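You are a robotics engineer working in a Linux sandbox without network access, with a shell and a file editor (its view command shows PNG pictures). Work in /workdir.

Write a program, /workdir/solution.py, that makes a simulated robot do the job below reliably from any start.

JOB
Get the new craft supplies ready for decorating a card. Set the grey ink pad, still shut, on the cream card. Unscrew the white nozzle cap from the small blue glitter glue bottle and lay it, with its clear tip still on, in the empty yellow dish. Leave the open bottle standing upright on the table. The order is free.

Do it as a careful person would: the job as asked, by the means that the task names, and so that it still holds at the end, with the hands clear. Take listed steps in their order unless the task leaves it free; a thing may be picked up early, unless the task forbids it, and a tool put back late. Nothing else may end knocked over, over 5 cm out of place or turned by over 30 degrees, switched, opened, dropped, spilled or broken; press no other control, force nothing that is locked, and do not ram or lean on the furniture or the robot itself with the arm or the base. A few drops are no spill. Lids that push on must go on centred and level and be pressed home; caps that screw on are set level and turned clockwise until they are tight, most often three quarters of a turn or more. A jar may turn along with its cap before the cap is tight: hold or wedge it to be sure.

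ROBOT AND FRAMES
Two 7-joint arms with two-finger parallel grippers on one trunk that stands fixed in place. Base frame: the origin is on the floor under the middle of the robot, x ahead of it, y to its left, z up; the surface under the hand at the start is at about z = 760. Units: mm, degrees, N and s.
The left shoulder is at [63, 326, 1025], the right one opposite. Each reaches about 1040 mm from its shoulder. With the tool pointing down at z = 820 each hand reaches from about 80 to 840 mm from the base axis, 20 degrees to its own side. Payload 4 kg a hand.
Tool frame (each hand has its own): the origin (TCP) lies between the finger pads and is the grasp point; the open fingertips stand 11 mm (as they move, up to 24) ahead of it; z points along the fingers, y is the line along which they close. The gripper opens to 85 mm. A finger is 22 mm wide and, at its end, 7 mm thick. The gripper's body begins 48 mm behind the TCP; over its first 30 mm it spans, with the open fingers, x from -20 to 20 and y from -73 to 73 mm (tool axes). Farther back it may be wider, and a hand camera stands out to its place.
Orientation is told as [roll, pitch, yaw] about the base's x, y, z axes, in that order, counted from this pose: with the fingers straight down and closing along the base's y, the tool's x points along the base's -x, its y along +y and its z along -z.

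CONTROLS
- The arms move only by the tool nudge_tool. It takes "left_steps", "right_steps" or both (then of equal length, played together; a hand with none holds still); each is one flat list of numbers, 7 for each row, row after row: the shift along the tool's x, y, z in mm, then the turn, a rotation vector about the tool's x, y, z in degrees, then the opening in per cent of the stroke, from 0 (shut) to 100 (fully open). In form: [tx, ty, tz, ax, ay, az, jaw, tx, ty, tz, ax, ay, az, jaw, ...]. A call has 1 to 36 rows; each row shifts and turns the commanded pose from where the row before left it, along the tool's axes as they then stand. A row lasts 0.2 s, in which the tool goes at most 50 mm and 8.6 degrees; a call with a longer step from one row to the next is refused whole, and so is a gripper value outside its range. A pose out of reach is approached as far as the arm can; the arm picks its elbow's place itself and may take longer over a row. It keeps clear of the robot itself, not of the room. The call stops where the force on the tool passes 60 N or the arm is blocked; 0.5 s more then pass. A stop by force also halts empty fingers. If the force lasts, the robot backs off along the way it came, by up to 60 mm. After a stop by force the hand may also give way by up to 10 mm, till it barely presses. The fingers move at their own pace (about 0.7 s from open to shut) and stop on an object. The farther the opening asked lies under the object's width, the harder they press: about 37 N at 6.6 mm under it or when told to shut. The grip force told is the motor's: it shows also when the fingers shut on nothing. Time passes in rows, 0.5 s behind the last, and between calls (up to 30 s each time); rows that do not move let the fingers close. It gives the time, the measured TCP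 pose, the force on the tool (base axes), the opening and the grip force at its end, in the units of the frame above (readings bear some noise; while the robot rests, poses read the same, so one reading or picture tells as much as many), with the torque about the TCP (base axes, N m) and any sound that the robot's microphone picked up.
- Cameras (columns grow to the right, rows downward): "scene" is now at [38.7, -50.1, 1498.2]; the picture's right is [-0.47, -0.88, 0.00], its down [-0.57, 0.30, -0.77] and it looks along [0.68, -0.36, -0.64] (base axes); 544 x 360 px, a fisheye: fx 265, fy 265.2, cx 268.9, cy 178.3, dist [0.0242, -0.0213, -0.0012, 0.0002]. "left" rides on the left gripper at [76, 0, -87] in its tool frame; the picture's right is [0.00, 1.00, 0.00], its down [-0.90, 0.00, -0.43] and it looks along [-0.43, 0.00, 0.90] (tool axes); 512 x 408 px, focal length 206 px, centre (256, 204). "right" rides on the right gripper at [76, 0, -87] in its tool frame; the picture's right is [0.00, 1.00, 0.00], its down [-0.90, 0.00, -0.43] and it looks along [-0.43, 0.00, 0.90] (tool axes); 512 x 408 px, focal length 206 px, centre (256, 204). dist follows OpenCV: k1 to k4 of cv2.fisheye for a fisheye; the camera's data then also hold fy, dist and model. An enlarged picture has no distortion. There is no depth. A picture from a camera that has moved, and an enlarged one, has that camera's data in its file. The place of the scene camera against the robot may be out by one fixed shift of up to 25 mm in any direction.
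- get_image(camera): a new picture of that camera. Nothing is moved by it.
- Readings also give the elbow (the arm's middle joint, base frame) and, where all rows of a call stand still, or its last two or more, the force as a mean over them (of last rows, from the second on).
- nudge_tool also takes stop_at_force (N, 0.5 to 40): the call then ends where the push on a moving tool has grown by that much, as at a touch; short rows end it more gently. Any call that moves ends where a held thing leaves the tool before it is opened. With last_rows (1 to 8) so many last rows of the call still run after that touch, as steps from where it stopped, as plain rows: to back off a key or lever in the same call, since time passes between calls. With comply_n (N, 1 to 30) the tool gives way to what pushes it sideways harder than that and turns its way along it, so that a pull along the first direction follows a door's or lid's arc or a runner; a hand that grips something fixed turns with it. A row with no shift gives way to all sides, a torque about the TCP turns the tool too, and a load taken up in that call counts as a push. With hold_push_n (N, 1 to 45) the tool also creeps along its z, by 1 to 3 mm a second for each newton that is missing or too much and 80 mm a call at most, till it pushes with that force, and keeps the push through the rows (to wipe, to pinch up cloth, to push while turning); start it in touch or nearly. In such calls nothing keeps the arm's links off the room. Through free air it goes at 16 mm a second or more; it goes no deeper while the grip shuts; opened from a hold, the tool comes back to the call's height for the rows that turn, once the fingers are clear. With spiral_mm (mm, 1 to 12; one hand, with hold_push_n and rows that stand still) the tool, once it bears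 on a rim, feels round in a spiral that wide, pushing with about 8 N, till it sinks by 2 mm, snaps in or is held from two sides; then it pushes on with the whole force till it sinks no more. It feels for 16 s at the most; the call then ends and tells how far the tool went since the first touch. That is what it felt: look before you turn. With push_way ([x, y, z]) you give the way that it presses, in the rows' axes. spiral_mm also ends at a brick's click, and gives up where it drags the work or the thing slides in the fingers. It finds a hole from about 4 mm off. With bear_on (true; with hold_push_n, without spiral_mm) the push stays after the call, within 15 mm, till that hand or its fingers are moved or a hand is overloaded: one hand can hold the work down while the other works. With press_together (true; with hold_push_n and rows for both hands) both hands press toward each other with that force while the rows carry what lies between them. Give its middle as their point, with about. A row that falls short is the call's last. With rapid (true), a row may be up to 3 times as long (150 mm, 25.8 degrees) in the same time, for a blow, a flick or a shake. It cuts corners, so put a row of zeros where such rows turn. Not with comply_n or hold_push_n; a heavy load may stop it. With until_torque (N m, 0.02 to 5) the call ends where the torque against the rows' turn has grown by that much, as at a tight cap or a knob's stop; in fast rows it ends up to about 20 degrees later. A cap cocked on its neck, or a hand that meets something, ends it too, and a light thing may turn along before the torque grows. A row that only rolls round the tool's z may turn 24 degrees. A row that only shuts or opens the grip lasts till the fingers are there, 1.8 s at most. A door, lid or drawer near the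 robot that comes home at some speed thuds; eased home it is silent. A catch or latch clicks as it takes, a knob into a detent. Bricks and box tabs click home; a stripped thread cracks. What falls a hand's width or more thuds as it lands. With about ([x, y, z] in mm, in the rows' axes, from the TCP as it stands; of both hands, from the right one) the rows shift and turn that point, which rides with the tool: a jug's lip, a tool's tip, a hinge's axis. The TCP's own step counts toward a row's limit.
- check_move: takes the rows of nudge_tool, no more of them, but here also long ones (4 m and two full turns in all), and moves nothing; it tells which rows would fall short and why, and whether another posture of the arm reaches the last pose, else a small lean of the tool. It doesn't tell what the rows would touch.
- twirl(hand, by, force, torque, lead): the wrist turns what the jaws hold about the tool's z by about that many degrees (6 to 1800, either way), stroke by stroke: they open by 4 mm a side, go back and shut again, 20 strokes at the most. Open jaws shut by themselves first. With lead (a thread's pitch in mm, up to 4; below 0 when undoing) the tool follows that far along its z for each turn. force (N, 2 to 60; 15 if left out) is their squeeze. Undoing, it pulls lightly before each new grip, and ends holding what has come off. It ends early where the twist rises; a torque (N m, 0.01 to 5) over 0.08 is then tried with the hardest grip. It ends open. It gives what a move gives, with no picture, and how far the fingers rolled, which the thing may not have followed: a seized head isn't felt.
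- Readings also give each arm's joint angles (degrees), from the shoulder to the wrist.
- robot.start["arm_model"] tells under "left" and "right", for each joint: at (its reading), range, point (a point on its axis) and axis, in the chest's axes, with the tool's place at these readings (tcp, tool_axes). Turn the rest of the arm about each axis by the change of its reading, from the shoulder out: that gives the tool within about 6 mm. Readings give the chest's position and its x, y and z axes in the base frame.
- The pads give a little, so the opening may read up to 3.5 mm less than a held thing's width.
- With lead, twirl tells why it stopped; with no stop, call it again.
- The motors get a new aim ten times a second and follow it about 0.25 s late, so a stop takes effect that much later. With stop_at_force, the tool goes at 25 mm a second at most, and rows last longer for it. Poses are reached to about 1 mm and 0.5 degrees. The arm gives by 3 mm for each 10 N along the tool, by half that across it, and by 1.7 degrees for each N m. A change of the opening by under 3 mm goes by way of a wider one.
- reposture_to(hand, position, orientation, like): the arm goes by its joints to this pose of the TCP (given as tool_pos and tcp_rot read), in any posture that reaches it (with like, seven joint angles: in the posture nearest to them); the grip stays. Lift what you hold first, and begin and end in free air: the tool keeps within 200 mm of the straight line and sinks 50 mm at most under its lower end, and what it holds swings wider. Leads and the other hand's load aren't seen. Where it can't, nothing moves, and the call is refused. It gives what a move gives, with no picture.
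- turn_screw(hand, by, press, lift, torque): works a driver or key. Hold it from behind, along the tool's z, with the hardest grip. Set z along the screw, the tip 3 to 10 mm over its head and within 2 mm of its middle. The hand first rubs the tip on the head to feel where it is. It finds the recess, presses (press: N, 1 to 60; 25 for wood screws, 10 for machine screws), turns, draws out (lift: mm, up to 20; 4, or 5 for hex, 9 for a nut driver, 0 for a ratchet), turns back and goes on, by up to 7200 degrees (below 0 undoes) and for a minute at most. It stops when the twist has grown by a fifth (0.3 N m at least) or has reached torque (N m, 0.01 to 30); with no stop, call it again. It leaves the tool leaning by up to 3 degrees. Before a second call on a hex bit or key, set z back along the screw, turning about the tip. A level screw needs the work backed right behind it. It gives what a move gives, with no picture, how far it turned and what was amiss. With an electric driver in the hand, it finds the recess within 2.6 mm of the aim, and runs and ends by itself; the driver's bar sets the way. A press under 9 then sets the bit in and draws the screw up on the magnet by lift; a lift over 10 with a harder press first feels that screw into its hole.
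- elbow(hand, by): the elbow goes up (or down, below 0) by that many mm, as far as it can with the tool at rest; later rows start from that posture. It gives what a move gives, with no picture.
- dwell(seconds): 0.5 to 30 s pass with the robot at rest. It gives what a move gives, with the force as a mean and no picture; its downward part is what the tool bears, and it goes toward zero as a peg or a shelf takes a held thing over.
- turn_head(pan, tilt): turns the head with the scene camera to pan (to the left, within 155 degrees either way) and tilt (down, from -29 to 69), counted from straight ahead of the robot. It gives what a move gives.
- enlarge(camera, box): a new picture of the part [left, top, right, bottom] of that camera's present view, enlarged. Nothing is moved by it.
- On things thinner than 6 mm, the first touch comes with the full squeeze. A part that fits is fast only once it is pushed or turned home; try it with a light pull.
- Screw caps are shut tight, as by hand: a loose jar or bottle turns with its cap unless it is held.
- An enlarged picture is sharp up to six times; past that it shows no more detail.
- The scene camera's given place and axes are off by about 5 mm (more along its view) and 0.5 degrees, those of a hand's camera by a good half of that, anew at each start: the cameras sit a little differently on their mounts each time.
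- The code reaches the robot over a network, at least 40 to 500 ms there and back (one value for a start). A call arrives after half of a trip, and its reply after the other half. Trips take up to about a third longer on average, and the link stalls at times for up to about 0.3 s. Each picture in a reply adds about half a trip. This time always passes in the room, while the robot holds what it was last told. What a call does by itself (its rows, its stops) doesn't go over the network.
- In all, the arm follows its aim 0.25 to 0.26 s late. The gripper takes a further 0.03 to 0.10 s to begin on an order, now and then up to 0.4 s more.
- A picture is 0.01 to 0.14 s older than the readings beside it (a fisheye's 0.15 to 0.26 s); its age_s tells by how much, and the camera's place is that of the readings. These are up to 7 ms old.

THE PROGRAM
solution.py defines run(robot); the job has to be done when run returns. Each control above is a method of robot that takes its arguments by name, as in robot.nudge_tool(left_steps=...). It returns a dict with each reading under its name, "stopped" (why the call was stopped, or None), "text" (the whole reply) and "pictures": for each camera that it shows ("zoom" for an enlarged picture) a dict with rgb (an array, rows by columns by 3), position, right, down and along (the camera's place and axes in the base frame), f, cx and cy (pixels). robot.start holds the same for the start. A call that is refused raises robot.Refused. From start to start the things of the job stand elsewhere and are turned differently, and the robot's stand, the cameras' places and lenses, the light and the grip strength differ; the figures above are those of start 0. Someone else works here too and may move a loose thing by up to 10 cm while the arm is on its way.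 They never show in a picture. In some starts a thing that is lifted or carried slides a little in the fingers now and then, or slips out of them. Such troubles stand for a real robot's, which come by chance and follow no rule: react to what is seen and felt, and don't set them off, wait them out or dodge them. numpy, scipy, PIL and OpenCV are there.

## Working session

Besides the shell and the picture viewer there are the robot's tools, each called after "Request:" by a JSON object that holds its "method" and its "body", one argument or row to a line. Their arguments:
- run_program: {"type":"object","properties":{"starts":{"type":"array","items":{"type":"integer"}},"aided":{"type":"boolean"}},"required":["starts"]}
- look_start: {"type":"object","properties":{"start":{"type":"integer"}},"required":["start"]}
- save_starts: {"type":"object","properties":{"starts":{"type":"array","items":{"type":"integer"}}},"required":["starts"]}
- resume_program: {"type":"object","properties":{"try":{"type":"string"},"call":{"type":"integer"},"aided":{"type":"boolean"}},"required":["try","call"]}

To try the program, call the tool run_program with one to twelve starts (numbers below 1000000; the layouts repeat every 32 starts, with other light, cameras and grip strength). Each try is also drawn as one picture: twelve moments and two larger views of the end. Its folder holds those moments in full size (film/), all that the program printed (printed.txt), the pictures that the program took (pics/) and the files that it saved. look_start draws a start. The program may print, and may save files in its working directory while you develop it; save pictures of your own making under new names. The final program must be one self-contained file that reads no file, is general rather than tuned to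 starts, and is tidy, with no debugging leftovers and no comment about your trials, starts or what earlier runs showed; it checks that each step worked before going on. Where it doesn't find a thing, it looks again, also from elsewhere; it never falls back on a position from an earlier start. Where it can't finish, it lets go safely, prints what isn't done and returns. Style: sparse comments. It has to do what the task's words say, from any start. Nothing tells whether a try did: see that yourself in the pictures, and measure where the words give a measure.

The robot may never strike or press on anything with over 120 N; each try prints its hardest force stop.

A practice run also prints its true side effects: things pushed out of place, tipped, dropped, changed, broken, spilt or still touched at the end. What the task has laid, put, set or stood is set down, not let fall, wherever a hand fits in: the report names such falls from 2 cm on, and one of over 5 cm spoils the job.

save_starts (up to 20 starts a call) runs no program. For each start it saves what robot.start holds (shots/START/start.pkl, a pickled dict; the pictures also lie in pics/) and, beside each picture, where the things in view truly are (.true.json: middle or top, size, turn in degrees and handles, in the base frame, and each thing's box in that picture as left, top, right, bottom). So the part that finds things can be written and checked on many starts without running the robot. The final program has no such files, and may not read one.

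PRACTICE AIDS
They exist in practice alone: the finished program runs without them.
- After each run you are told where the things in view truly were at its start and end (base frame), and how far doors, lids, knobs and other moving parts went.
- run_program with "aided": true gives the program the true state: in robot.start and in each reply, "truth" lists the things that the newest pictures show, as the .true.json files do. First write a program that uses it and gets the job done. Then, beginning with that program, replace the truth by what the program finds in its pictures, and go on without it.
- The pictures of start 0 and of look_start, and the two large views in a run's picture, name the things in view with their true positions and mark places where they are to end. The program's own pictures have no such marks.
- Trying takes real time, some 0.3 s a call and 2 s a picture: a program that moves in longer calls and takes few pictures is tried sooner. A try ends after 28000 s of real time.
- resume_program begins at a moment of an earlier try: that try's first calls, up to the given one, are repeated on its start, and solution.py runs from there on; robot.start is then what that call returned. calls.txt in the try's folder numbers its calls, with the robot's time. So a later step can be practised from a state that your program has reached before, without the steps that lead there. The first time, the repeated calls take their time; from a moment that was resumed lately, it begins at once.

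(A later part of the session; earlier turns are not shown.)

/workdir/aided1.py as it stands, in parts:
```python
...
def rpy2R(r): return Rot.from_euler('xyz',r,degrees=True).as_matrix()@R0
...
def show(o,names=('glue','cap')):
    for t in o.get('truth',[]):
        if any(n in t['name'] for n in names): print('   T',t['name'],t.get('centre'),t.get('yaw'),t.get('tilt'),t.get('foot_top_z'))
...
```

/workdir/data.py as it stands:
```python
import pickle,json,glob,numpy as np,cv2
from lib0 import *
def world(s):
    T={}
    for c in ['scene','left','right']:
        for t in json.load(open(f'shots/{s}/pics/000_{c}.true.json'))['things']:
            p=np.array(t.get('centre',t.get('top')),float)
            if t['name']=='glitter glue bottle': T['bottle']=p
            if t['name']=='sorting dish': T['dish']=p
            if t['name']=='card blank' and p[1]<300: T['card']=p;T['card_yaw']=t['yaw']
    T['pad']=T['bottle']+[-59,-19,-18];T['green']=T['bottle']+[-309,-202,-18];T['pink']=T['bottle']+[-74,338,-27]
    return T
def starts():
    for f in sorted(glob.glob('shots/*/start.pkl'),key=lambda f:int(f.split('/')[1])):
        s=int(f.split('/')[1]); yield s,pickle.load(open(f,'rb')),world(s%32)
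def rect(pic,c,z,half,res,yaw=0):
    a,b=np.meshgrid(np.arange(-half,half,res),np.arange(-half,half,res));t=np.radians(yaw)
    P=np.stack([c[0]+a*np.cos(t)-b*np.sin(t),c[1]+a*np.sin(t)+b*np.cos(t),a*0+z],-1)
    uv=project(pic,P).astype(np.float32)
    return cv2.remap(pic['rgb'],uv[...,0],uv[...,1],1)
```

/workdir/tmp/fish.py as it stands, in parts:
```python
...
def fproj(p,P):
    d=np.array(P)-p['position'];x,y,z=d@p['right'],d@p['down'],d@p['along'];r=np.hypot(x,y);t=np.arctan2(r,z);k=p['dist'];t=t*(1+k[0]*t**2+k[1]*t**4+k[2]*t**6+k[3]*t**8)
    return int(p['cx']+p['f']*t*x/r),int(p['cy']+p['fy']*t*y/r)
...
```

```bash
cd /workdir; mkdir -p src; cat > src/a_head.py <<'E'
"""Set the grey ink pad on the cream card, and lay the glue bottle's cap in the yellow dish.

The left hand looks, carries and unscrews; the right hand holds the bottle from the side.
Units are mm, degrees and N, in the base frame.
"""
from collections import namedtuple
from itertools import product

import cv2
import numpy as np
from scipy.spatial.transform import Rotation

TABLE = 760.0
AREA_MIDDLE, AREA_HALF = np.array([580.0, 80.0]), 420.0

CARD_SIZE = (98.0, 130.0)
PAD_SIZE, PAD_HEIGHT = (42.0, 30.0), 23.0
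DISH_RADIUS, DISH_HEIGHT, DISH_FLOOR = 51.0, 20.0, 4.0
BOTTLE_WIDTH, BOTTLE_HEIGHT = 24.0, 73.0
CAP_WIDTH, CAP_SEAT, THREAD_PITCH = 18.6, 47.0, 3.0
# Outlines of round things: (height, radius).
BODY = [(0, 11.3), (3, 11.8), (41, 11.8), (44, 10.8), (47, 8.0)]
NECK = [(47, 7.2), (55, 7.2)]
CAP = [(0, 9.3), (11, 9.3), (13, 7.8)]
TIP = [(14, 5.2), (24, 3.6), (26, 2.0)]

Thing = namedtuple("Thing", "xy yaw score")


# ---------------------------------------------------------------- geometry

def unit(angle):
    return np.array([np.cos(np.radians(angle)), np.sin(np.radians(angle))])


def bearing(vector):
    return np.degrees(np.arctan2(vector[1], vector[0]))


def spin(angle):
    return np.array([unit(angle), unit(angle + 90)]).T


def distance(a, b):
    return float(np.linalg.norm(np.subtract(a, b)))


def fingertip(width):
    """How far the fingertips stand ahead of the TCP."""
    return 24 - 13 * (max(width, 0) / 85) ** 2.2


def finger_boxes(width):
    """Fingers, knuckles and palm as (x, y, z) ranges in the tool frame."""
    half, tip = width / 2, fingertip(width)
    boxes = [((-17, 17), (-40, 40), (-85, -48))]
    for side in (-1, 1):
        boxes.append(((-11, 11), (side * half, side * (half + 12)), (tip - 40, tip)))
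        boxes.append(((-15, 15), (side * half, side * max(half + 35, 58)), (-80, tip - 40)))
    return boxes


def corners(box):
    return np.array(list(product(*box)), float)


# ---------------------------------------------------------------- pictures

class View:
    """A pinhole picture with its camera."""

    def __init__(self, picture, shift=0.0):
        self.rgb = picture["rgb"].astype(np.float32)
        self.eye = np.array(picture["position"], float) + shift
        self.axes = np.array([picture[k] for k in ("right", "down", "along")], float)
        self.f = picture["f"]
        self.centre = np.array([picture["cx"], picture["cy"]]) - 0.5
        self.seen = np.ones(self.rgb.shape[:2], np.uint8)

    def pixels(self, points):
        local = (points - self.eye) @ self.axes.T
        return self.centre + self.f * local[..., :2] / np.maximum(local[..., 2:], 1)

    def on_plane(self, pixel, z):
        ray = np.append((pixel - self.centre) / self.f, 1) @ self.axes
        return (self.eye + ray * (z - self.eye[2]) / min(ray[2], -1e-3))[:2]

    def hide(self, points):
        cv2.fillConvexPoly(self.seen, cv2.convexHull(self.pixels(points).astype(np.int32)), 0)

    def top(self, image, grid, z):
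        """The image as it falls on the level plane at z, sampled on the grid."""
        uv = self.pixels(np.dstack([grid, np.full(grid.shape[:2], z)])).astype(np.float32)
        return cv2.remap(image, uv[..., 0], uv[..., 1], cv2.INTER_LINEAR)


def square(middle, half, step, yaw=0.0):
    ticks = np.arange(-int(half / step), int(half / step) + 1) * step
    return np.dstack(np.meshgrid(ticks, ticks)) @ spin(yaw).T + middle


def correlate(image, kernel):
    return cv2.filter2D(np.float32(image), -1, np.float32(kernel), borderType=cv2.BORDER_CONSTANT)


def grow(mask, radius):
    disc = cv2.getStructuringElement(cv2.MORPH_ELLIPSE, (2 * int(radius) + 1,) * 2)
    return cv2.dilate(np.uint8(mask), disc) > 0


def peaks(score, spacing, count):
    score, found = score.copy(), []
    for _ in range(count):
        row, col = np.unravel_index(score.argmax(), score.shape)
        found.append((row, col))
        cv2.circle(score, (int(col), int(row)), int(spacing), -1e9, -1)
    return found


def is_pale(rgb):
    r, g, b = np.moveaxis(rgb, -1, 0)
    return (b > 0.79 * g) & (b > 0.66 * r) & (g > 0.72 * r) & (rgb.min(-1) > 90)


def is_yellow(rgb):
    r, g, b = np.moveaxis(rgb, -1, 0)
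    return (g > 0.7 * r) & (g < 1.08 * r) & (b > 0.4 * g) & (b < 0.79 * g) & (r > 90)


def is_wood(rgb):
    r, g, b = np.moveaxis(rgb, -1, 0)
    hue = (g < 0.8 * r) & (b < 0.32 * r) & (b < g)
    return hue & (r > 0.5 * np.median(r[hue])) if hue.any() else hue


def greenness(colour):
    return (colour[1] - (colour[0] + colour[2]) / 2) / max(colour[1], 1)


def camera_shift(view, tcp, axes, width):
    """The camera's mounting error across its view (tool frame), from where the fingertips show."""
    scale, margin = 4, 56
    half, tip = width / 2, fingertip(width)

    def outline(start):
        mask = np.zeros([n * scale for n in view.seen.shape], np.uint8)
        for side in (-1, 1):
            box = ((-11, 11), (side * half, side * (half + 7.5)), (start, tip))
            uv = (view.pixels(tcp + corners(box) @ axes.T) + 0.5) * scale
            cv2.fillConvexPoly(mask, cv2.convexHull(uv.astype(np.int32)), 1)
        return mask > 0

    tips = outline(tip - 6)
    around = grow(tips, 4 * scale) & ~outline(tip - 30)
    x, y, w, h = cv2.boundingRect(np.uint8(tips | around))
    kernel = (tips / tips.sum() - around / around.sum())[y:y + h, x:x + w]
    rgb = cv2.resize(view.rgb, None, fx=scale, fy=scale)
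    rgb = rgb[y - margin:y + h + margin, x - margin:x + w + margin]
    finger = (rgb[..., 0] - rgb[..., 2] < 0.3 * rgb[..., 0] + 22) & (rgb[..., 0] < 185)
    score = cv2.matchTemplate(np.float32(finger), np.float32(kernel), cv2.TM_CCORR)
    _, best, _, where = cv2.minMaxLoc(score)
    depth = (tcp + tip * axes[:, 2] - view.eye) @ view.axes[2]
    shift = (margin - np.array(where)) / scale * depth / view.f @ view.axes[:2]
    return axes.T @ shift, best
E
cat > src/b_find.py <<'E'


# ---------------------------------------------------------------- finding things

def fit_outlines(view, colour, inside, z, yaws, middle, half, count):
    """Places where a flat outline is filled with a colour: (Thing, median colour) each."""
    step = 2.0
    grid = square(middle, half, step)
    rgb, seen = view.top(view.rgb, grid, z), view.top(view.seen, grid, z) > 0
    hit = colour(rgb) & seen
    evidence = 2.0 * hit - seen
    shapes = [inside(square(0, 100, step, -yaw)) for yaw in yaws]
    rims = [grow(shape, 12 / step) & ~shape for shape in shapes]
    scores = np.array([(correlate(evidence, shape) - correlate(hit, rim)) / shape.sum()
                       for shape, rim in zip(shapes, rims)])
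    found = []
    for at in peaks(scores.max(0), 80 / step, count):
        best = scores[:, at[0], at[1]].argmax()
        within = inside((grid - grid[at]) @ spin(yaws[best]))
        shown = (within & seen).sum()
        if shown > 0.35 * shapes[best].sum() and scores[best][at] > 0.2:
            quality = scores[best][at] * shapes[best].sum() / shown
            found.append((Thing(grid[at], yaws[best], scores[best][at]), quality, rgb[within & hit]))
    return found


def find_cards(view, middle=AREA_MIDDLE, half=AREA_HALF, least=0.8):
    def inside(p):
        return (np.abs(p) < np.divide(CARD_SIZE, 2)).all(-1)

    found = fit_outlines(view, is_pale, inside, TABLE + 1, range(0, 180, 6), middle, half, 4)
    return [(card, quality, np.median(pixels, 0)) for card, quality, pixels in found if quality > least]


def find_dishes(view, middle=AREA_MIDDLE, half=AREA_HALF, least=0.6):
    def inside(p):
        return np.linalg.norm(p, axis=-1) < DISH_RADIUS

    found = fit_outlines(view, is_yellow, inside, TABLE + DISH_HEIGHT, [0], middle, half, 2)
    return [(dish, quality) for dish, quality, _ in found if quality > least]


def pad_lid(step, blur):
    """Brightness of the ink pad's lid: a white label with a title, a line of text and three bars."""
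    x, y = np.meshgrid(np.arange(-19.5, 19.6, 0.25), np.arange(-11.5, 11.6, 0.25))
    lid = np.full(x.shape, 0.7, np.float32)
    for x0, x1, y0, y1, shade in ((-19, 19, -7.6, 7.6, 1.0), (-14.3, 3, -1, 6, 0.4), (-17, 5.5, -5.3, -3.2, 0.8),
                                  (8.3, 17.3, 2.8, 6, 0.35), (8.3, 14.7, -1.6, 1.6, 0.35), (8.3, 12, -6, -2.8, 0.35)):
        lid[(x > x0) & (x < x1) & (y > y0) & (y < y1)] = shade
    lid = cv2.GaussianBlur(lid, None, blur * 4, borderType=cv2.BORDER_REPLICATE)
    ticks = [np.arange(-int(n / step), int(n / step) + 1) * step * 4 + n * 4 for n in (19.5, 11.5)]
    return cv2.remap(lid, *np.float32(np.meshgrid(*ticks)), cv2.INTER_LINEAR)


def match_lid(view, middle, half, step, yaws, z):
    lid = pad_lid(step, 0.8 * step)
    white = cv2.GaussianBlur(view.rgb.min(-1), None, max(0.3, 0.5 * step * view.f / (view.eye[2] - z)))
    best = Thing(middle, 0, -1)
    for yaw in yaws:
        grid = square(middle, half + 20, step, yaw)
        score = cv2.matchTemplate(view.top(white, grid, z), lid, cv2.TM_CCOEFF_NORMED)
        _, top, _, (col, row) = cv2.minMaxLoc(score)
        if top > best.score:
            best = Thing(grid[row + lid.shape[0] // 2, col + lid.shape[1] // 2], yaw, top)
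    return best


def fit_pad(view, near, z=TABLE + PAD_HEIGHT):
    pad = match_lid(view, near, 14, 1.0, range(0, 360, 10), z)
    pad = match_lid(view, pad.xy, 3, 0.5, pad.yaw + np.arange(-7, 8), z)
    local = square(0, 14, 1.0)
    rgb = view.top(view.rgb, local @ spin(pad.yaw).T + pad.xy, z)
    lid = np.median(rgb[(np.abs(local[..., 1]) >= 10) & (np.abs(local[..., 1]) <= 13)], 0)
    label = rgb[np.abs(local[..., 1]) <= 7]
    label = label[label.sum(1) >= np.percentile(label.sum(1), 75)].mean(0)
    return pad, lid, label


def pad_spots(view, middle=AREA_MIDDLE, half=AREA_HALF, count=8):
    """Pale, patterned patches of about the pad's size."""
    step, z = 2.0, TABLE + PAD_HEIGHT
    grid = square(middle, half, step)
    rgb, seen = view.top(view.rgb, grid, z), view.top(view.seen, grid, z) > 0
    r, g, b = np.moveaxis(rgb, -1, 0)
    dull = (b > 0.6 * r) & (b > 0.7 * g) & (r > 0.7 * g) & seen
    disc = np.linalg.norm(square(0, 14, step), axis=-1) <= 14
    disc = disc / disc.sum()
    white = rgb.min(-1)
    mean = correlate(white, disc)
    spread = np.sqrt(np.maximum(correlate(white ** 2, disc) - mean ** 2, 0))
    score = np.float32((correlate(dull, disc) > 0.93) * (mean > 70) * spread)
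    return [grid[at] for at in peaks(score, 25 / step, count) if score[at] > 5]


def silhouette(view, xy, outline, base, local, z):
    """Where a round thing standing at xy, with its foot at base, falls on the plane at z."""
    heights, radii = np.array(outline).T
    mask = np.zeros(local.shape[:2], bool)
    for h in np.linspace(heights[0], heights[-1], int(heights[-1] - heights[0]) // 2 + 2):
        scale = (view.eye[2] - z) / (view.eye[2] - base - h)
        offset = (xy - view.eye[:2]) * (scale - 1)
        mask |= ((local - offset) ** 2).sum(-1) < (np.interp(h, heights, radii) * scale) ** 2
    return mask


def fit_bottle(view, near, step=1.0, half=16):
    z = TABLE + CAP_SEAT
    local = square(0, 60, step)
    grid = square(near, 60 + half, step)
    rgb, seen = view.top(view.rgb, grid, z), view.top(view.seen, grid, z) > 0
    r, g, b = np.moveaxis(rgb, -1, 0)
    blue = np.clip(((b + 3) / (g + 6) - 1.05) * 4, 0, 1) * (b > 0.55 * r) * seen
    white = np.clip((rgb.min(-1) / (rgb.max(-1) + 1) - 0.4) * 5, 0, 1) * np.clip((g - 50) / 30, 0, 1) * seen
    body, neck = (silhouette(view, near, part, TABLE, local, z) for part in ([(22, 11.8)] + BODY[2:], NECK))
    whole = silhouette(view, near, BODY, TABLE, local, z)
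    cap, tip = (silhouette(view, near, part, z, local, z) for part in (CAP, TIP))

    def mean(image, mask):
        return cv2.matchTemplate(np.float32(image), np.float32(mask / max(mask.sum(), 1)), cv2.TM_CCORR)

    fits = []
    for capped in (True, False):
        top = cap | tip if capped else neck
        around = grow(body | top, 4 / step) & ~(whole | top)
        if capped:
            score = (mean(blue - white, body & ~top) + mean(white - blue, cap & ~tip)) / 2 - mean(blue, around) - 0.3 * mean(white, around)
        else:
            score = mean(blue - white, body | neck) - mean(blue, around) - mean(white, cap & ~tip)
        _, best, _, where = cv2.minMaxLoc(score)
        fits.append(Thing(near + (np.array(where) - (len(score) - 1) / 2) * step, 0, best))
    return fits


def bottle_spots(view, count=6):
    r, g, b = np.moveaxis(cv2.GaussianBlur(view.rgb, None, 1.0), -1, 0)
    navy = (b > 1.5 * g + 4) & (b > 1.05 * r) & (view.seen > 0)
    _, _, stats, middles = cv2.connectedComponentsWithStats(np.uint8(grow(navy, 2)))
    spots = []
    for area, pixel in zip(stats[1:, 4], middles[1:]):
        xy = view.on_plane(pixel, TABLE + 36)
        size = area * ((np.append(xy, TABLE + 36) - view.eye) @ view.axes[2] / view.f) ** 2
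        if 60 < size < 3000 and np.abs(xy - AREA_MIDDLE).max() < AREA_HALF:
            spots.append((size, xy))
    return [xy for _, xy in sorted(spots, key=lambda s: -s[0])[:count]]
E
cat > tmp/t1.py <<'E'
import sys;sys.path.insert(0,'.')
from data import *
exec(open('src/a_head.py').read()+open('src/b_find.py').read())
np.set_printoptions(precision=1,suppress=True,linewidth=200)
import time
S=[];SH={}
for s,d,W in starts():
    for c in('left','right'):
        sh,b=camera_shift(View(d['pictures'][c]),np.array(d[c+'_tool_pos']),rpy2R(d[c+'_tcp_rot']),d[c+'_width']);S.append([*sh,b*10]);SH[s,c]=sh
S=np.array(S);print(S.mean(0),S.std(0),S.min(0),S.max(0))
for s in (1,2,3,8,11,13):
    L=pickle.load(open(f'runs/007_start{s}/log.pkl','rb'));W=world(s);print('==',s,SH[s,'left'],SH[s,'right'])
    for r in L:
        c=r['cam'];R=rpy2R(r['read'][c+'_tcp_rot']);p=np.array(r['read'][c+'_tool_pos']);T={t['name']:np.array(t.get('centre',[0,0,0])[:2]) for t in r['truth']}
        if r['tag']=='survey': print(c,*camera_shift(View(r['pic']),p,R,r['read'][c+'_width']),end=';')
        if r['tag'] in('pad hover','bottle hover','bottle far','cap hover','bottle at'):
            o=[]
            for k in('pic','zoom'):
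              if k in r:
                for sh in (0*p,SH[s,c]):
                    v=View(r[k],R@sh)
                    if 'pad' in r['tag']: t=fit_pad(v,W['pad'][:2])[0];e=t.xy-W['pad'][:2];x=t.yaw
                    else:
                        B=T.get('nozzle cap',T['glitter glue bottle']);t,u=fit_bottle(v,B+[3,-3]);t,u=fit_bottle(v,t.xy,.5,4);e=t.xy-B;x=round(u.score,2)
                    o.append(f'{e@spin(bearing(R[:2,1])-90)} {t.score:.2f} {x}')
            print('\n  ',r['tag'],' | '.join(o),end='')
    print()
E
python3 tmp/t1.py
```

```text
[1.8 0.3 0.8 7.8] [2.  2.1 0.9 0.8] [-2.9 -4.4 -1.4  5.8] [5.5 4.7 2.7 9.2]
== 1 [1.3 1.2 0.6] [1.3 3.1 0.6]
left [1.1 1.5 0.5] 0.7149839401245117;right [-2.   2.6 -0.9] 0.6864965558052063;left [1.5 1.  0.7] 0.7768993377685547;right [1.4 3.1 0.7] 0.827200710773468;
   pad hover [ 1.  -0.5] 0.78 252 | [-1.  1.] 0.79 252 | [ 1.  -0.5] 0.76 252 | [-1.  1.] 0.76 252
   bottle far [-2.4 -3.2] 0.75 -0.71 | [-4.3 -0.4] 0.75 -0.71 | [-2.4 -3.2] 0.87 -0.6 | [-4.3 -0.4] 0.87 -0.51
   bottle hover [-1.3 -3.3] 0.75 -0.85 | [-3.6 -0.2] 0.75 -0.82 | [-0.9 -3.5] 0.81 -0.7 | [-3.2 -0.5] 0.81 -0.73
   bottle at [-0.9 -3.5] 0.81 -0.81 | [-2.7 -0.7] 0.81 -0.79
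   cap hover [0.8 0.8] 0.66 -0.82 | [-1.3  2.2] 0.66 -0.85 | [1.3 1. ] 0.68 -0.84 | [-0.2  2.1] 0.68 -0.76
   cap hover [-1.6 -0. ] 0.66 -0.94 | [-3.   1.1] 0.67 -0.94 | [0. 0.] 0.71 -0.85 | [-2.5  1.2] 0.70 -0.76
== 2 [1.6 2.5 0.8] [ 2.6 -0.7  1.3]
left [1.3 2.1 0.6] 0.8659716248512268;right [ 2.5 -0.6  1.2] 0.9044046401977539;left [0.3 1.6 0.1] 0.86799556016922;right [ 2.1 -0.3  1. ] 0.8185150623321533;
   pad hover [ 0.5 -1.5] 0.82 252 | [-2.   1.1] 0.80 252 | [ 0.5 -1. ] 0.78 252 | [-2.   1.6] 0.78 252
   bottle far [-0.9 -0.6] 0.75 -0.64 | [-4.4 -1.5] 0.75 -0.72 | [-0.5 -0.9] 0.81 -0.55 | [-4.4 -1.5] 0.82 -0.62
   bottle hover [ 1.3 -0.8] 0.75 -0.73 | [-3.2 -1.6] 0.77 -0.76 | [ 1.3 -0.8] 0.78 -0.71 | [-3.2 -1.6] 0.80 -0.68
   bottle at [ 0.2 -0.7] 0.76 -0.77 | [-3.2 -1.6] 0.78 -0.81
   cap hover [-0.3 -0.6] 0.69 -0.86 | [-2.2  1.9] 0.68 -0.97 | [-0.3 -0.6] 0.67 -0.72 | [-2.2  1.9] 0.67 -0.72
   cap hover [-2.3 -2.4] 0.66 -0.91 | [-4.3  0.1] 0.66 -0.91 | [-1.9 -2.2] 0.71 -0.81 | [-3.8  0.3] 0.71 -0.8
== 3 [4.5 0.6 2.1] [ 3.8 -0.6  1.8]
left [1.9 3.7 0.9] 0.6152263283729553;right [ 4.  -0.9  1.9] 0.7011336088180542;left [4.1 1.2 2. ] 0.7081002593040466;right [ 2.6 -3.2  1.2] 0.7409849762916565;
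   pad hover [ 4.  -1.1] 0.82 252 | [-2.  -0.4] 0.80 252 | [ 4.  -1.1] 0.80 252 | [-2.  -0.4] 0.78 252
   bottle far [3.2 1.6] 0.78 -0.61 | [-1.7  1. ] 0.79 -0.63 | [2.8 1.8] 0.80 -0.5 | [-1.7  1. ] 0.80 -0.52
   bottle hover [2.1 1.7] 0.77 -0.78 | [-4.6  1. ] 0.77 -0.82 | [1.4 1.5] 0.76 -0.68 | [-4.9  0.5] 0.75 -0.73
   bottle at [2.5 1.4] 0.76 -0.7 | [-2.4  0.8] 0.73 -0.77
   cap hover [ 4.6 -1.1] 0.65 -0.87 | [-0.9 -0.3] 0.66 -0.84 | [ 5.1 -0.9] 0.65 -0.78 | [-0.5 -0.2] 0.66 -0.8
   cap hover [ 4.  -0.7] 0.64 -0.84 | [-0.9 -0.3] 0.64 -0.93 | [ 5.1 -0.9] 0.69 -0.73 | [-0.5 -0.2] 0.69 -0.73
== 8 [4.1 0.4 2. ] [0.8 0.3 0.4]
left [4.2 0.1 2. ] 0.6609201431274414;right [ 1.1 -0.3  0.5] 0.7295098900794983;left [ 3.  -1.   1.5] 0.6878406405448914;right [ 1.7 -0.1  0.8] 0.7198776602745056;
   pad hover [2.6 2.4] 0.78 251 | [-3.4  3.1] 0.80 251 | [2.6 2.4] 0.76 252 | [-3.4  3.1] 0.79 252
   bottle far [0.5 0.9] 0.66 -0.74 | [-0.6  0.9] 0.66 -0.73 | [-0.2  0.7] 0.74 -0.62 | [-1.1  1.2] 0.73 -0.71
   bottle hover [-0.3 -0.4] 0.71 -0.83 | [-1.8 -0.1] 0.71 -0.8 | [-1.4 -0.4] 0.74 -0.74 | [-2.5 -0.3] 0.73 -0.72
   bottle at [-0.2 -0.4] 0.71 -0.85 | [-1.4 -0.4] 0.71 -0.86
   cap hover [2.2 1.3] 0.63 -0.98 | [-2.7  1.7] 0.64 -0.95 | [2.8 1. ] 0.70 -0.87 | [-2.1  1.4] 0.70 -0.92
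   cap hover [3.1 1.6] 0.68 -0.85 | [-1.8  2. ] 0.69 -0.81 | [3.6 1.8] 0.70 -0.81 | [-1.3  2.2] 0.71 -0.77
== 11 [4.9 0.7 2.3] [ 5.4 -2.5  2.6]
left [3.6 1.4 1.7] 0.6709094643592834;right [ 5.8 -2.8  2.8] 0.9052305817604065;left [5.3 0.4 2.5] 0.8779705762863159;right [ 5.6 -1.9  2.6] 0.8842281103134155;
   pad hover [ 4.5 -0.7] 0.81 252 | [-2.5  0.1] 0.79 253 | [ 4.5 -0.7] 0.78 253 | [-2.5  0.1] 0.78 253
   bottle far [5.  1.7] 0.72 -0.78 | [-1.6 -0.8] 0.73 -0.77 | [5.  1.7] 0.76 -0.6 | [-1.6 -0.8] 0.78 -0.65
   bottle hover [7.5 2. ] 0.72 -0.86 | [-1.6 -0.8] 0.75 -0.83 | [7.5 2. ] 0.73 -0.8 | [-2.3 -1. ] 0.76 -0.83
   bottle at [5.  1.8] 0.71 -0.83 | [-1.6 -0.8] 0.75 -0.86
   cap hover [ 3.3 -2. ] 0.59 -1.01 | [-2.8 -1. ] 0.60 -0.95 | [ 3.8 -1.9] 0.63 -0.84 | [-2.4 -0.8] 0.63 -0.84
   cap hover [ 3.5 -2.5] 0.59 -0.91 | [-2.  -1.8] 0.58 -0.95 | [ 5.1 -2.5] 0.65 -0.91 | [-1.1 -1.4] 0.65 -0.86
== 13 [ 2.8 -1.2  1.3] [-0.5  0.9 -0.3]
left [ 2.  -0.1  1. ] 0.7844687700271606;right [-1.3  1.5 -0.6] 0.7658632397651672;left [ 3.9 -0.6  1.8] 0.7771143913269043;right [-0.4  1.9 -0.2] 0.7926303744316101;
   pad hover [ 2.  -0.1] 0.81 252 | [-2.  -0.9] 0.80 252 | [ 2.5 -0.1] 0.79 253 | [-1. -1.] 0.80 252
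   bottle far [-2.5 -0.3] 0.65 -0.82 | [-2.   0.6] 0.65 -0.84 | [-2.7 -0.7] 0.82 -0.67 | [-2.2  0.1] 0.82 -0.68
   bottle hover [-4.8 -1.3] 0.76 -0.74 | [-3.6 -0.2] 0.76 -0.76 | [-4.8 -1.3] 0.79 -0.75 | [-4.3 -0.4] 0.79 -0.71
   bottle at [-3.  -1.2] 0.75 -0.8 | [-2.5 -0.3] 0.76 -0.82
   cap hover [ 4.3 -0.1] 0.72 -0.82 | [ 1.  -1.3] 0.73 -0.78 | [ 4.3 -0.1] 0.77 -0.73 | [ 0.5 -1.4] 0.77 -0.81
   cap hover [3.3 1.1] 0.74 -0.87 | [0. 0.] 0.75 -0.84 | [3.8 1.3] 0.78 -0.76 | [0.5 0.2] 0.78 -0.73
```

```bash
cd /workdir && ls -la . src tmp runs && cat src/a_head.py
```

```text
.:
total 60
drwxr-xr-x  8 agent agent 4096 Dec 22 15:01 .
drwxr-xr-x 22 root  root  4096 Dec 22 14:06 ..
-rw-r--r--  1 agent agent 9176 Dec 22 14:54 aided1.py
-rw-r--r--  1 agent agent 1078 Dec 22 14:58 data.py
-rw-r--r--  1 agent agent 2166 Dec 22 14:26 kin.py
-rw-r--r--  1 agent agent 2684 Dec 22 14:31 lib0.py
drwxr-xr-x  2 agent agent 4096 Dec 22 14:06 pics
drwxr-xr-x 14 agent agent 4096 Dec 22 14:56 runs
drwxr-xr-x 34 agent agent 4096 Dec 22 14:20 shots
-rw-r--r--  1 agent agent 3232 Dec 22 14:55 solution.py
drwxr-xr-x  2 agent agent 4096 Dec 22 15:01 src
drwxr-xr-x  3 agent agent 4096 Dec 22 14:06 start0
drwxr-xr-x  2 agent agent 4096 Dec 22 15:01 tmp

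runs:
total 56
drwxr-xr-x 14 agent agent 4096 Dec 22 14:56 .
drwxr-xr-x  8 agent agent 4096 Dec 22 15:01 ..
drwxr-xr-x  4 agent agent 4096 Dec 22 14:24 003_start0
drwxr-xr-x  4 agent agent 4096 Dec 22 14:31 004_start0
drwxr-xr-x  4 agent agent 4096 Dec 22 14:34 005_start0
drwxr-xr-x  4 agent agent 4096 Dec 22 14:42 006_start0
drwxr-xr-x  4 agent agent 4096 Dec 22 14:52 007_start1
drwxr-xr-x  4 agent agent 4096 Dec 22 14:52 007_start11
drwxr-xr-x  4 agent agent 4096 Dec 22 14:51 007_start13
drwxr-xr-x  4 agent agent 4096 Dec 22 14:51 007_start2
drwxr-xr-x  4 agent agent 4096 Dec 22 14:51 007_start3
drwxr-xr-x  4 agent agent 4096 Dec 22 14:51 007_start8
drwxr-xr-x  4 agent agent 4096 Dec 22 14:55 008_start2
drwxr-xr-x  4 agent agent 4096 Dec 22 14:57 009_start2

src:
total 24
drwxr-xr-x 2 agent agent 4096 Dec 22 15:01 .
drwxr-xr-x 8 agent agent 4096 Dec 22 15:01 ..
-rw-r--r-- 1 agent agent 5892 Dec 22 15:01 a_head.py
-rw-r--r-- 1 agent agent 7146 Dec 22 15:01 b_find.py

tmp:
total 17100
drwxr-xr-x 2 agent agent    4096 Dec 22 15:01 .
drwxr-xr-x 8 agent agent    4096 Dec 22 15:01 ..
-rw-r--r-- 1 agent agent 1610438 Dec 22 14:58 a.png
-rw-r--r-- 1 agent agent     580 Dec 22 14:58 fish.py
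-rw-r--r-- 1 agent agent     659 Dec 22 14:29 k2.py
-rw-r--r-- 1 agent agent 3995640 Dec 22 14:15 m0.png
-rw-r--r-- 1 agent agent 4048293 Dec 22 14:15 m1.png
-rw-r--r-- 1 agent agent 3890107 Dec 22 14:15 m2.png
-rw-r--r-- 1 agent agent 3921010 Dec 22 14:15 m3.png
-rw-r--r-- 1 agent agent     592 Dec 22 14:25 mm.py
-rw-r--r-- 1 agent agent     995 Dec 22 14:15 mont.py
-rw-r--r-- 1 agent agent    1550 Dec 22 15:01 t1.py
-rw-r--r-- 1 agent agent     564 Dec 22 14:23 tab.py
"""Set the grey ink pad on the cream card, and lay the glue bottle's cap in the yellow dish.

The left hand looks, carries and unscrews; the right hand holds the bottle from the side.
Units are mm, degrees and N, in the base frame.
"""
from collections import namedtuple
from itertools import product

import cv2
import numpy as np
from scipy.spatial.transform import Rotation

TABLE = 760.0
AREA_MIDDLE, AREA_HALF = np.array([580.0, 80.0]), 420.0

CARD_SIZE = (98.0, 130.0)
PAD_SIZE, PAD_HEIGHT = (42.0, 30.0), 23.0
DISH_RADIUS, DISH_HEIGHT, DISH_FLOOR = 51.0, 20.0, 4.0
BOTTLE_WIDTH, BOTTLE_HEIGHT = 24.0, 73.0
CAP_WIDTH, CAP_SEAT, THREAD_PITCH = 18.6, 47.0, 3.0
# Outlines of round things: (height, radius).
BODY = [(0, 11.3), (3, 11.8), (41, 11.8), (44, 10.8), (47, 8.0)]
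NECK = [(47, 7.2), (55, 7.2)]
CAP = [(0, 9.3), (11, 9.3), (13, 7.8)]
TIP = [(14, 5.2), (24, 3.6), (26, 2.0)]

Thing = namedtuple("Thing", "xy yaw score")


# ---------------------------------------------------------------- geometry

def unit(angle):
    return np.array([np.cos(np.radians(angle)), np.sin(np.radians(angle))])


def bearing(vector):
    return np.degrees(np.arctan2(vector[1], vector[0]))


def spin(angle):
    return np.array([unit(angle), unit(angle + 90)]).T


def distance(a, b):
    return float(np.linalg.norm(np.subtract(a, b)))


def fingertip(width):
    """How far the fingertips stand ahead of the TCP."""
    return 24 - 13 * (max(width, 0) / 85) ** 2.2


def finger_boxes(width):
    """Fingers, knuckles and palm as (x, y, z) ranges in the tool frame."""
    half, tip = width / 2, fingertip(width)
    boxes = [((-17, 17), (-40, 40), (-85, -48))]
    for side in (-1, 1):
        boxes.append(((-11, 11), (side * half, side * (half + 12)), (tip - 40, tip)))
        boxes.append(((-15, 15), (side * half, side * max(half + 35, 58)), (-80, tip - 40)))
    return boxes


def corners(box):
    return np.array(list(product(*box)), float)


# ---------------------------------------------------------------- pictures

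class View:
    """A pinhole picture with its camera."""

    def __init__(self, picture, shift=0.0):
        self.rgb = picture["rgb"].astype(np.float32)
        self.eye = np.array(picture["position"], float) + shift
        self.axes = np.array([picture[k] for k in ("right", "down", "along")], float)
        self.f = picture["f"]
        self.centre = np.array([picture["cx"], picture["cy"]]) - 0.5
        self.seen = np.ones(self.rgb.shape[:2], np.uint8)

    def pixels(self, points):
        local = (points - self.eye) @ self.axes.T
        return self.centre + self.f * local[..., :2] / np.maximum(local[..., 2:], 1)

    def on_plane(self, pixel, z):
        ray = np.append((pixel - self.centre) / self.f, 1) @ self.axes
        return (self.eye + ray * (z - self.eye[2]) / min(ray[2], -1e-3))[:2]

    def hide(self, points):
        cv2.fillConvexPoly(self.seen, cv2.convexHull(self.pixels(points).astype(np.int32)), 0)

    def top(self, image, grid, z):
        """The image as it falls on the level plane at z, sampled on the grid."""
        uv = self.pixels(np.dstack([grid, np.full(grid.shape[:2], z)])).astype(np.float32)
        return cv2.remap(image, uv[..., 0], uv[..., 1], cv2.INTER_LINEAR)


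def square(middle, half, step, yaw=0.0):
    ticks = np.arange(-int(half / step), int(half / step) + 1) * step
    return np.dstack(np.meshgrid(ticks, ticks)) @ spin(yaw).T + middle


def correlate(image, kernel):
    return cv2.filter2D(np.float32(image), -1, np.float32(kernel), borderType=cv2.BORDER_CONSTANT)


def grow(mask, radius):
    disc = cv2.getStructuringElement(cv2.MORPH_ELLIPSE, (2 * int(radius) + 1,) * 2)
    return cv2.dilate(np.uint8(mask), disc) > 0


def peaks(score, spacing, count):
    score, found = score.copy(), []
    for _ in range(count):
        row, col = np.unravel_index(score.argmax(), score.shape)
        found.append((row, col))
        cv2.circle(score, (int(col), int(row)), int(spacing), -1e9, -1)
    return found


def is_pale(rgb):
    r, g, b = np.moveaxis(rgb, -1, 0)
    return (b > 0.79 * g) & (b > 0.66 * r) & (g > 0.72 * r) & (rgb.min(-1) > 90)


def is_yellow(rgb):
    r, g, b = np.moveaxis(rgb, -1, 0)
    return (g > 0.7 * r) & (g < 1.08 * r) & (b > 0.4 * g) & (b < 0.79 * g) & (r > 90)


def is_wood(rgb):
    r, g, b = np.moveaxis(rgb, -1, 0)
    hue = (g < 0.8 * r) & (b < 0.32 * r) & (b < g)
    return hue & (r > 0.5 * np.median(r[hue])) if hue.any() else hue


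def greenness(colour):
    return (colour[1] - (colour[0] + colour[2]) / 2) / max(colour[1], 1)


def camera_shift(view, tcp, axes, width):
    """The camera's mounting error across its view (tool frame), from where the fingertips show."""
    scale, margin = 4, 56
    half, tip = width / 2, fingertip(width)

    def outline(start):
        mask = np.zeros([n * scale for n in view.seen.shape], np.uint8)
        for side in (-1, 1):
            box = ((-11, 11), (side * half, side * (half + 7.5)), (start, tip))
            uv = (view.pixels(tcp + corners(box) @ axes.T) + 0.5) * scale
            cv2.fillConvexPoly(mask, cv2.convexHull(uv.astype(np.int32)), 1)
        return mask > 0

    tips = outline(tip - 6)
    around = grow(tips, 4 * scale) & ~outline(tip - 30)
    x, y, w, h = cv2.boundingRect(np.uint8(tips | around))
    kernel = (tips / tips.sum() - around / around.sum())[y:y + h, x:x + w]
    rgb = cv2.resize(view.rgb, None, fx=scale, fy=scale)
    rgb = rgb[y - margin:y + h + margin, x - margin:x + w + margin]
    finger = (rgb[..., 0] - rgb[..., 2] < 0.3 * rgb[..., 0] + 22) & (rgb[..., 0] < 185)
    score = cv2.matchTemplate(np.float32(finger), np.float32(kernel), cv2.TM_CCORR)
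    _, best, _, where = cv2.minMaxLoc(score)
    depth = (tcp + tip * axes[:, 2] - view.eye) @ view.axes[2]
    shift = (margin - np.array(where)) / scale * depth / view.f @ view.axes[:2]
    return axes.T @ shift, best
```

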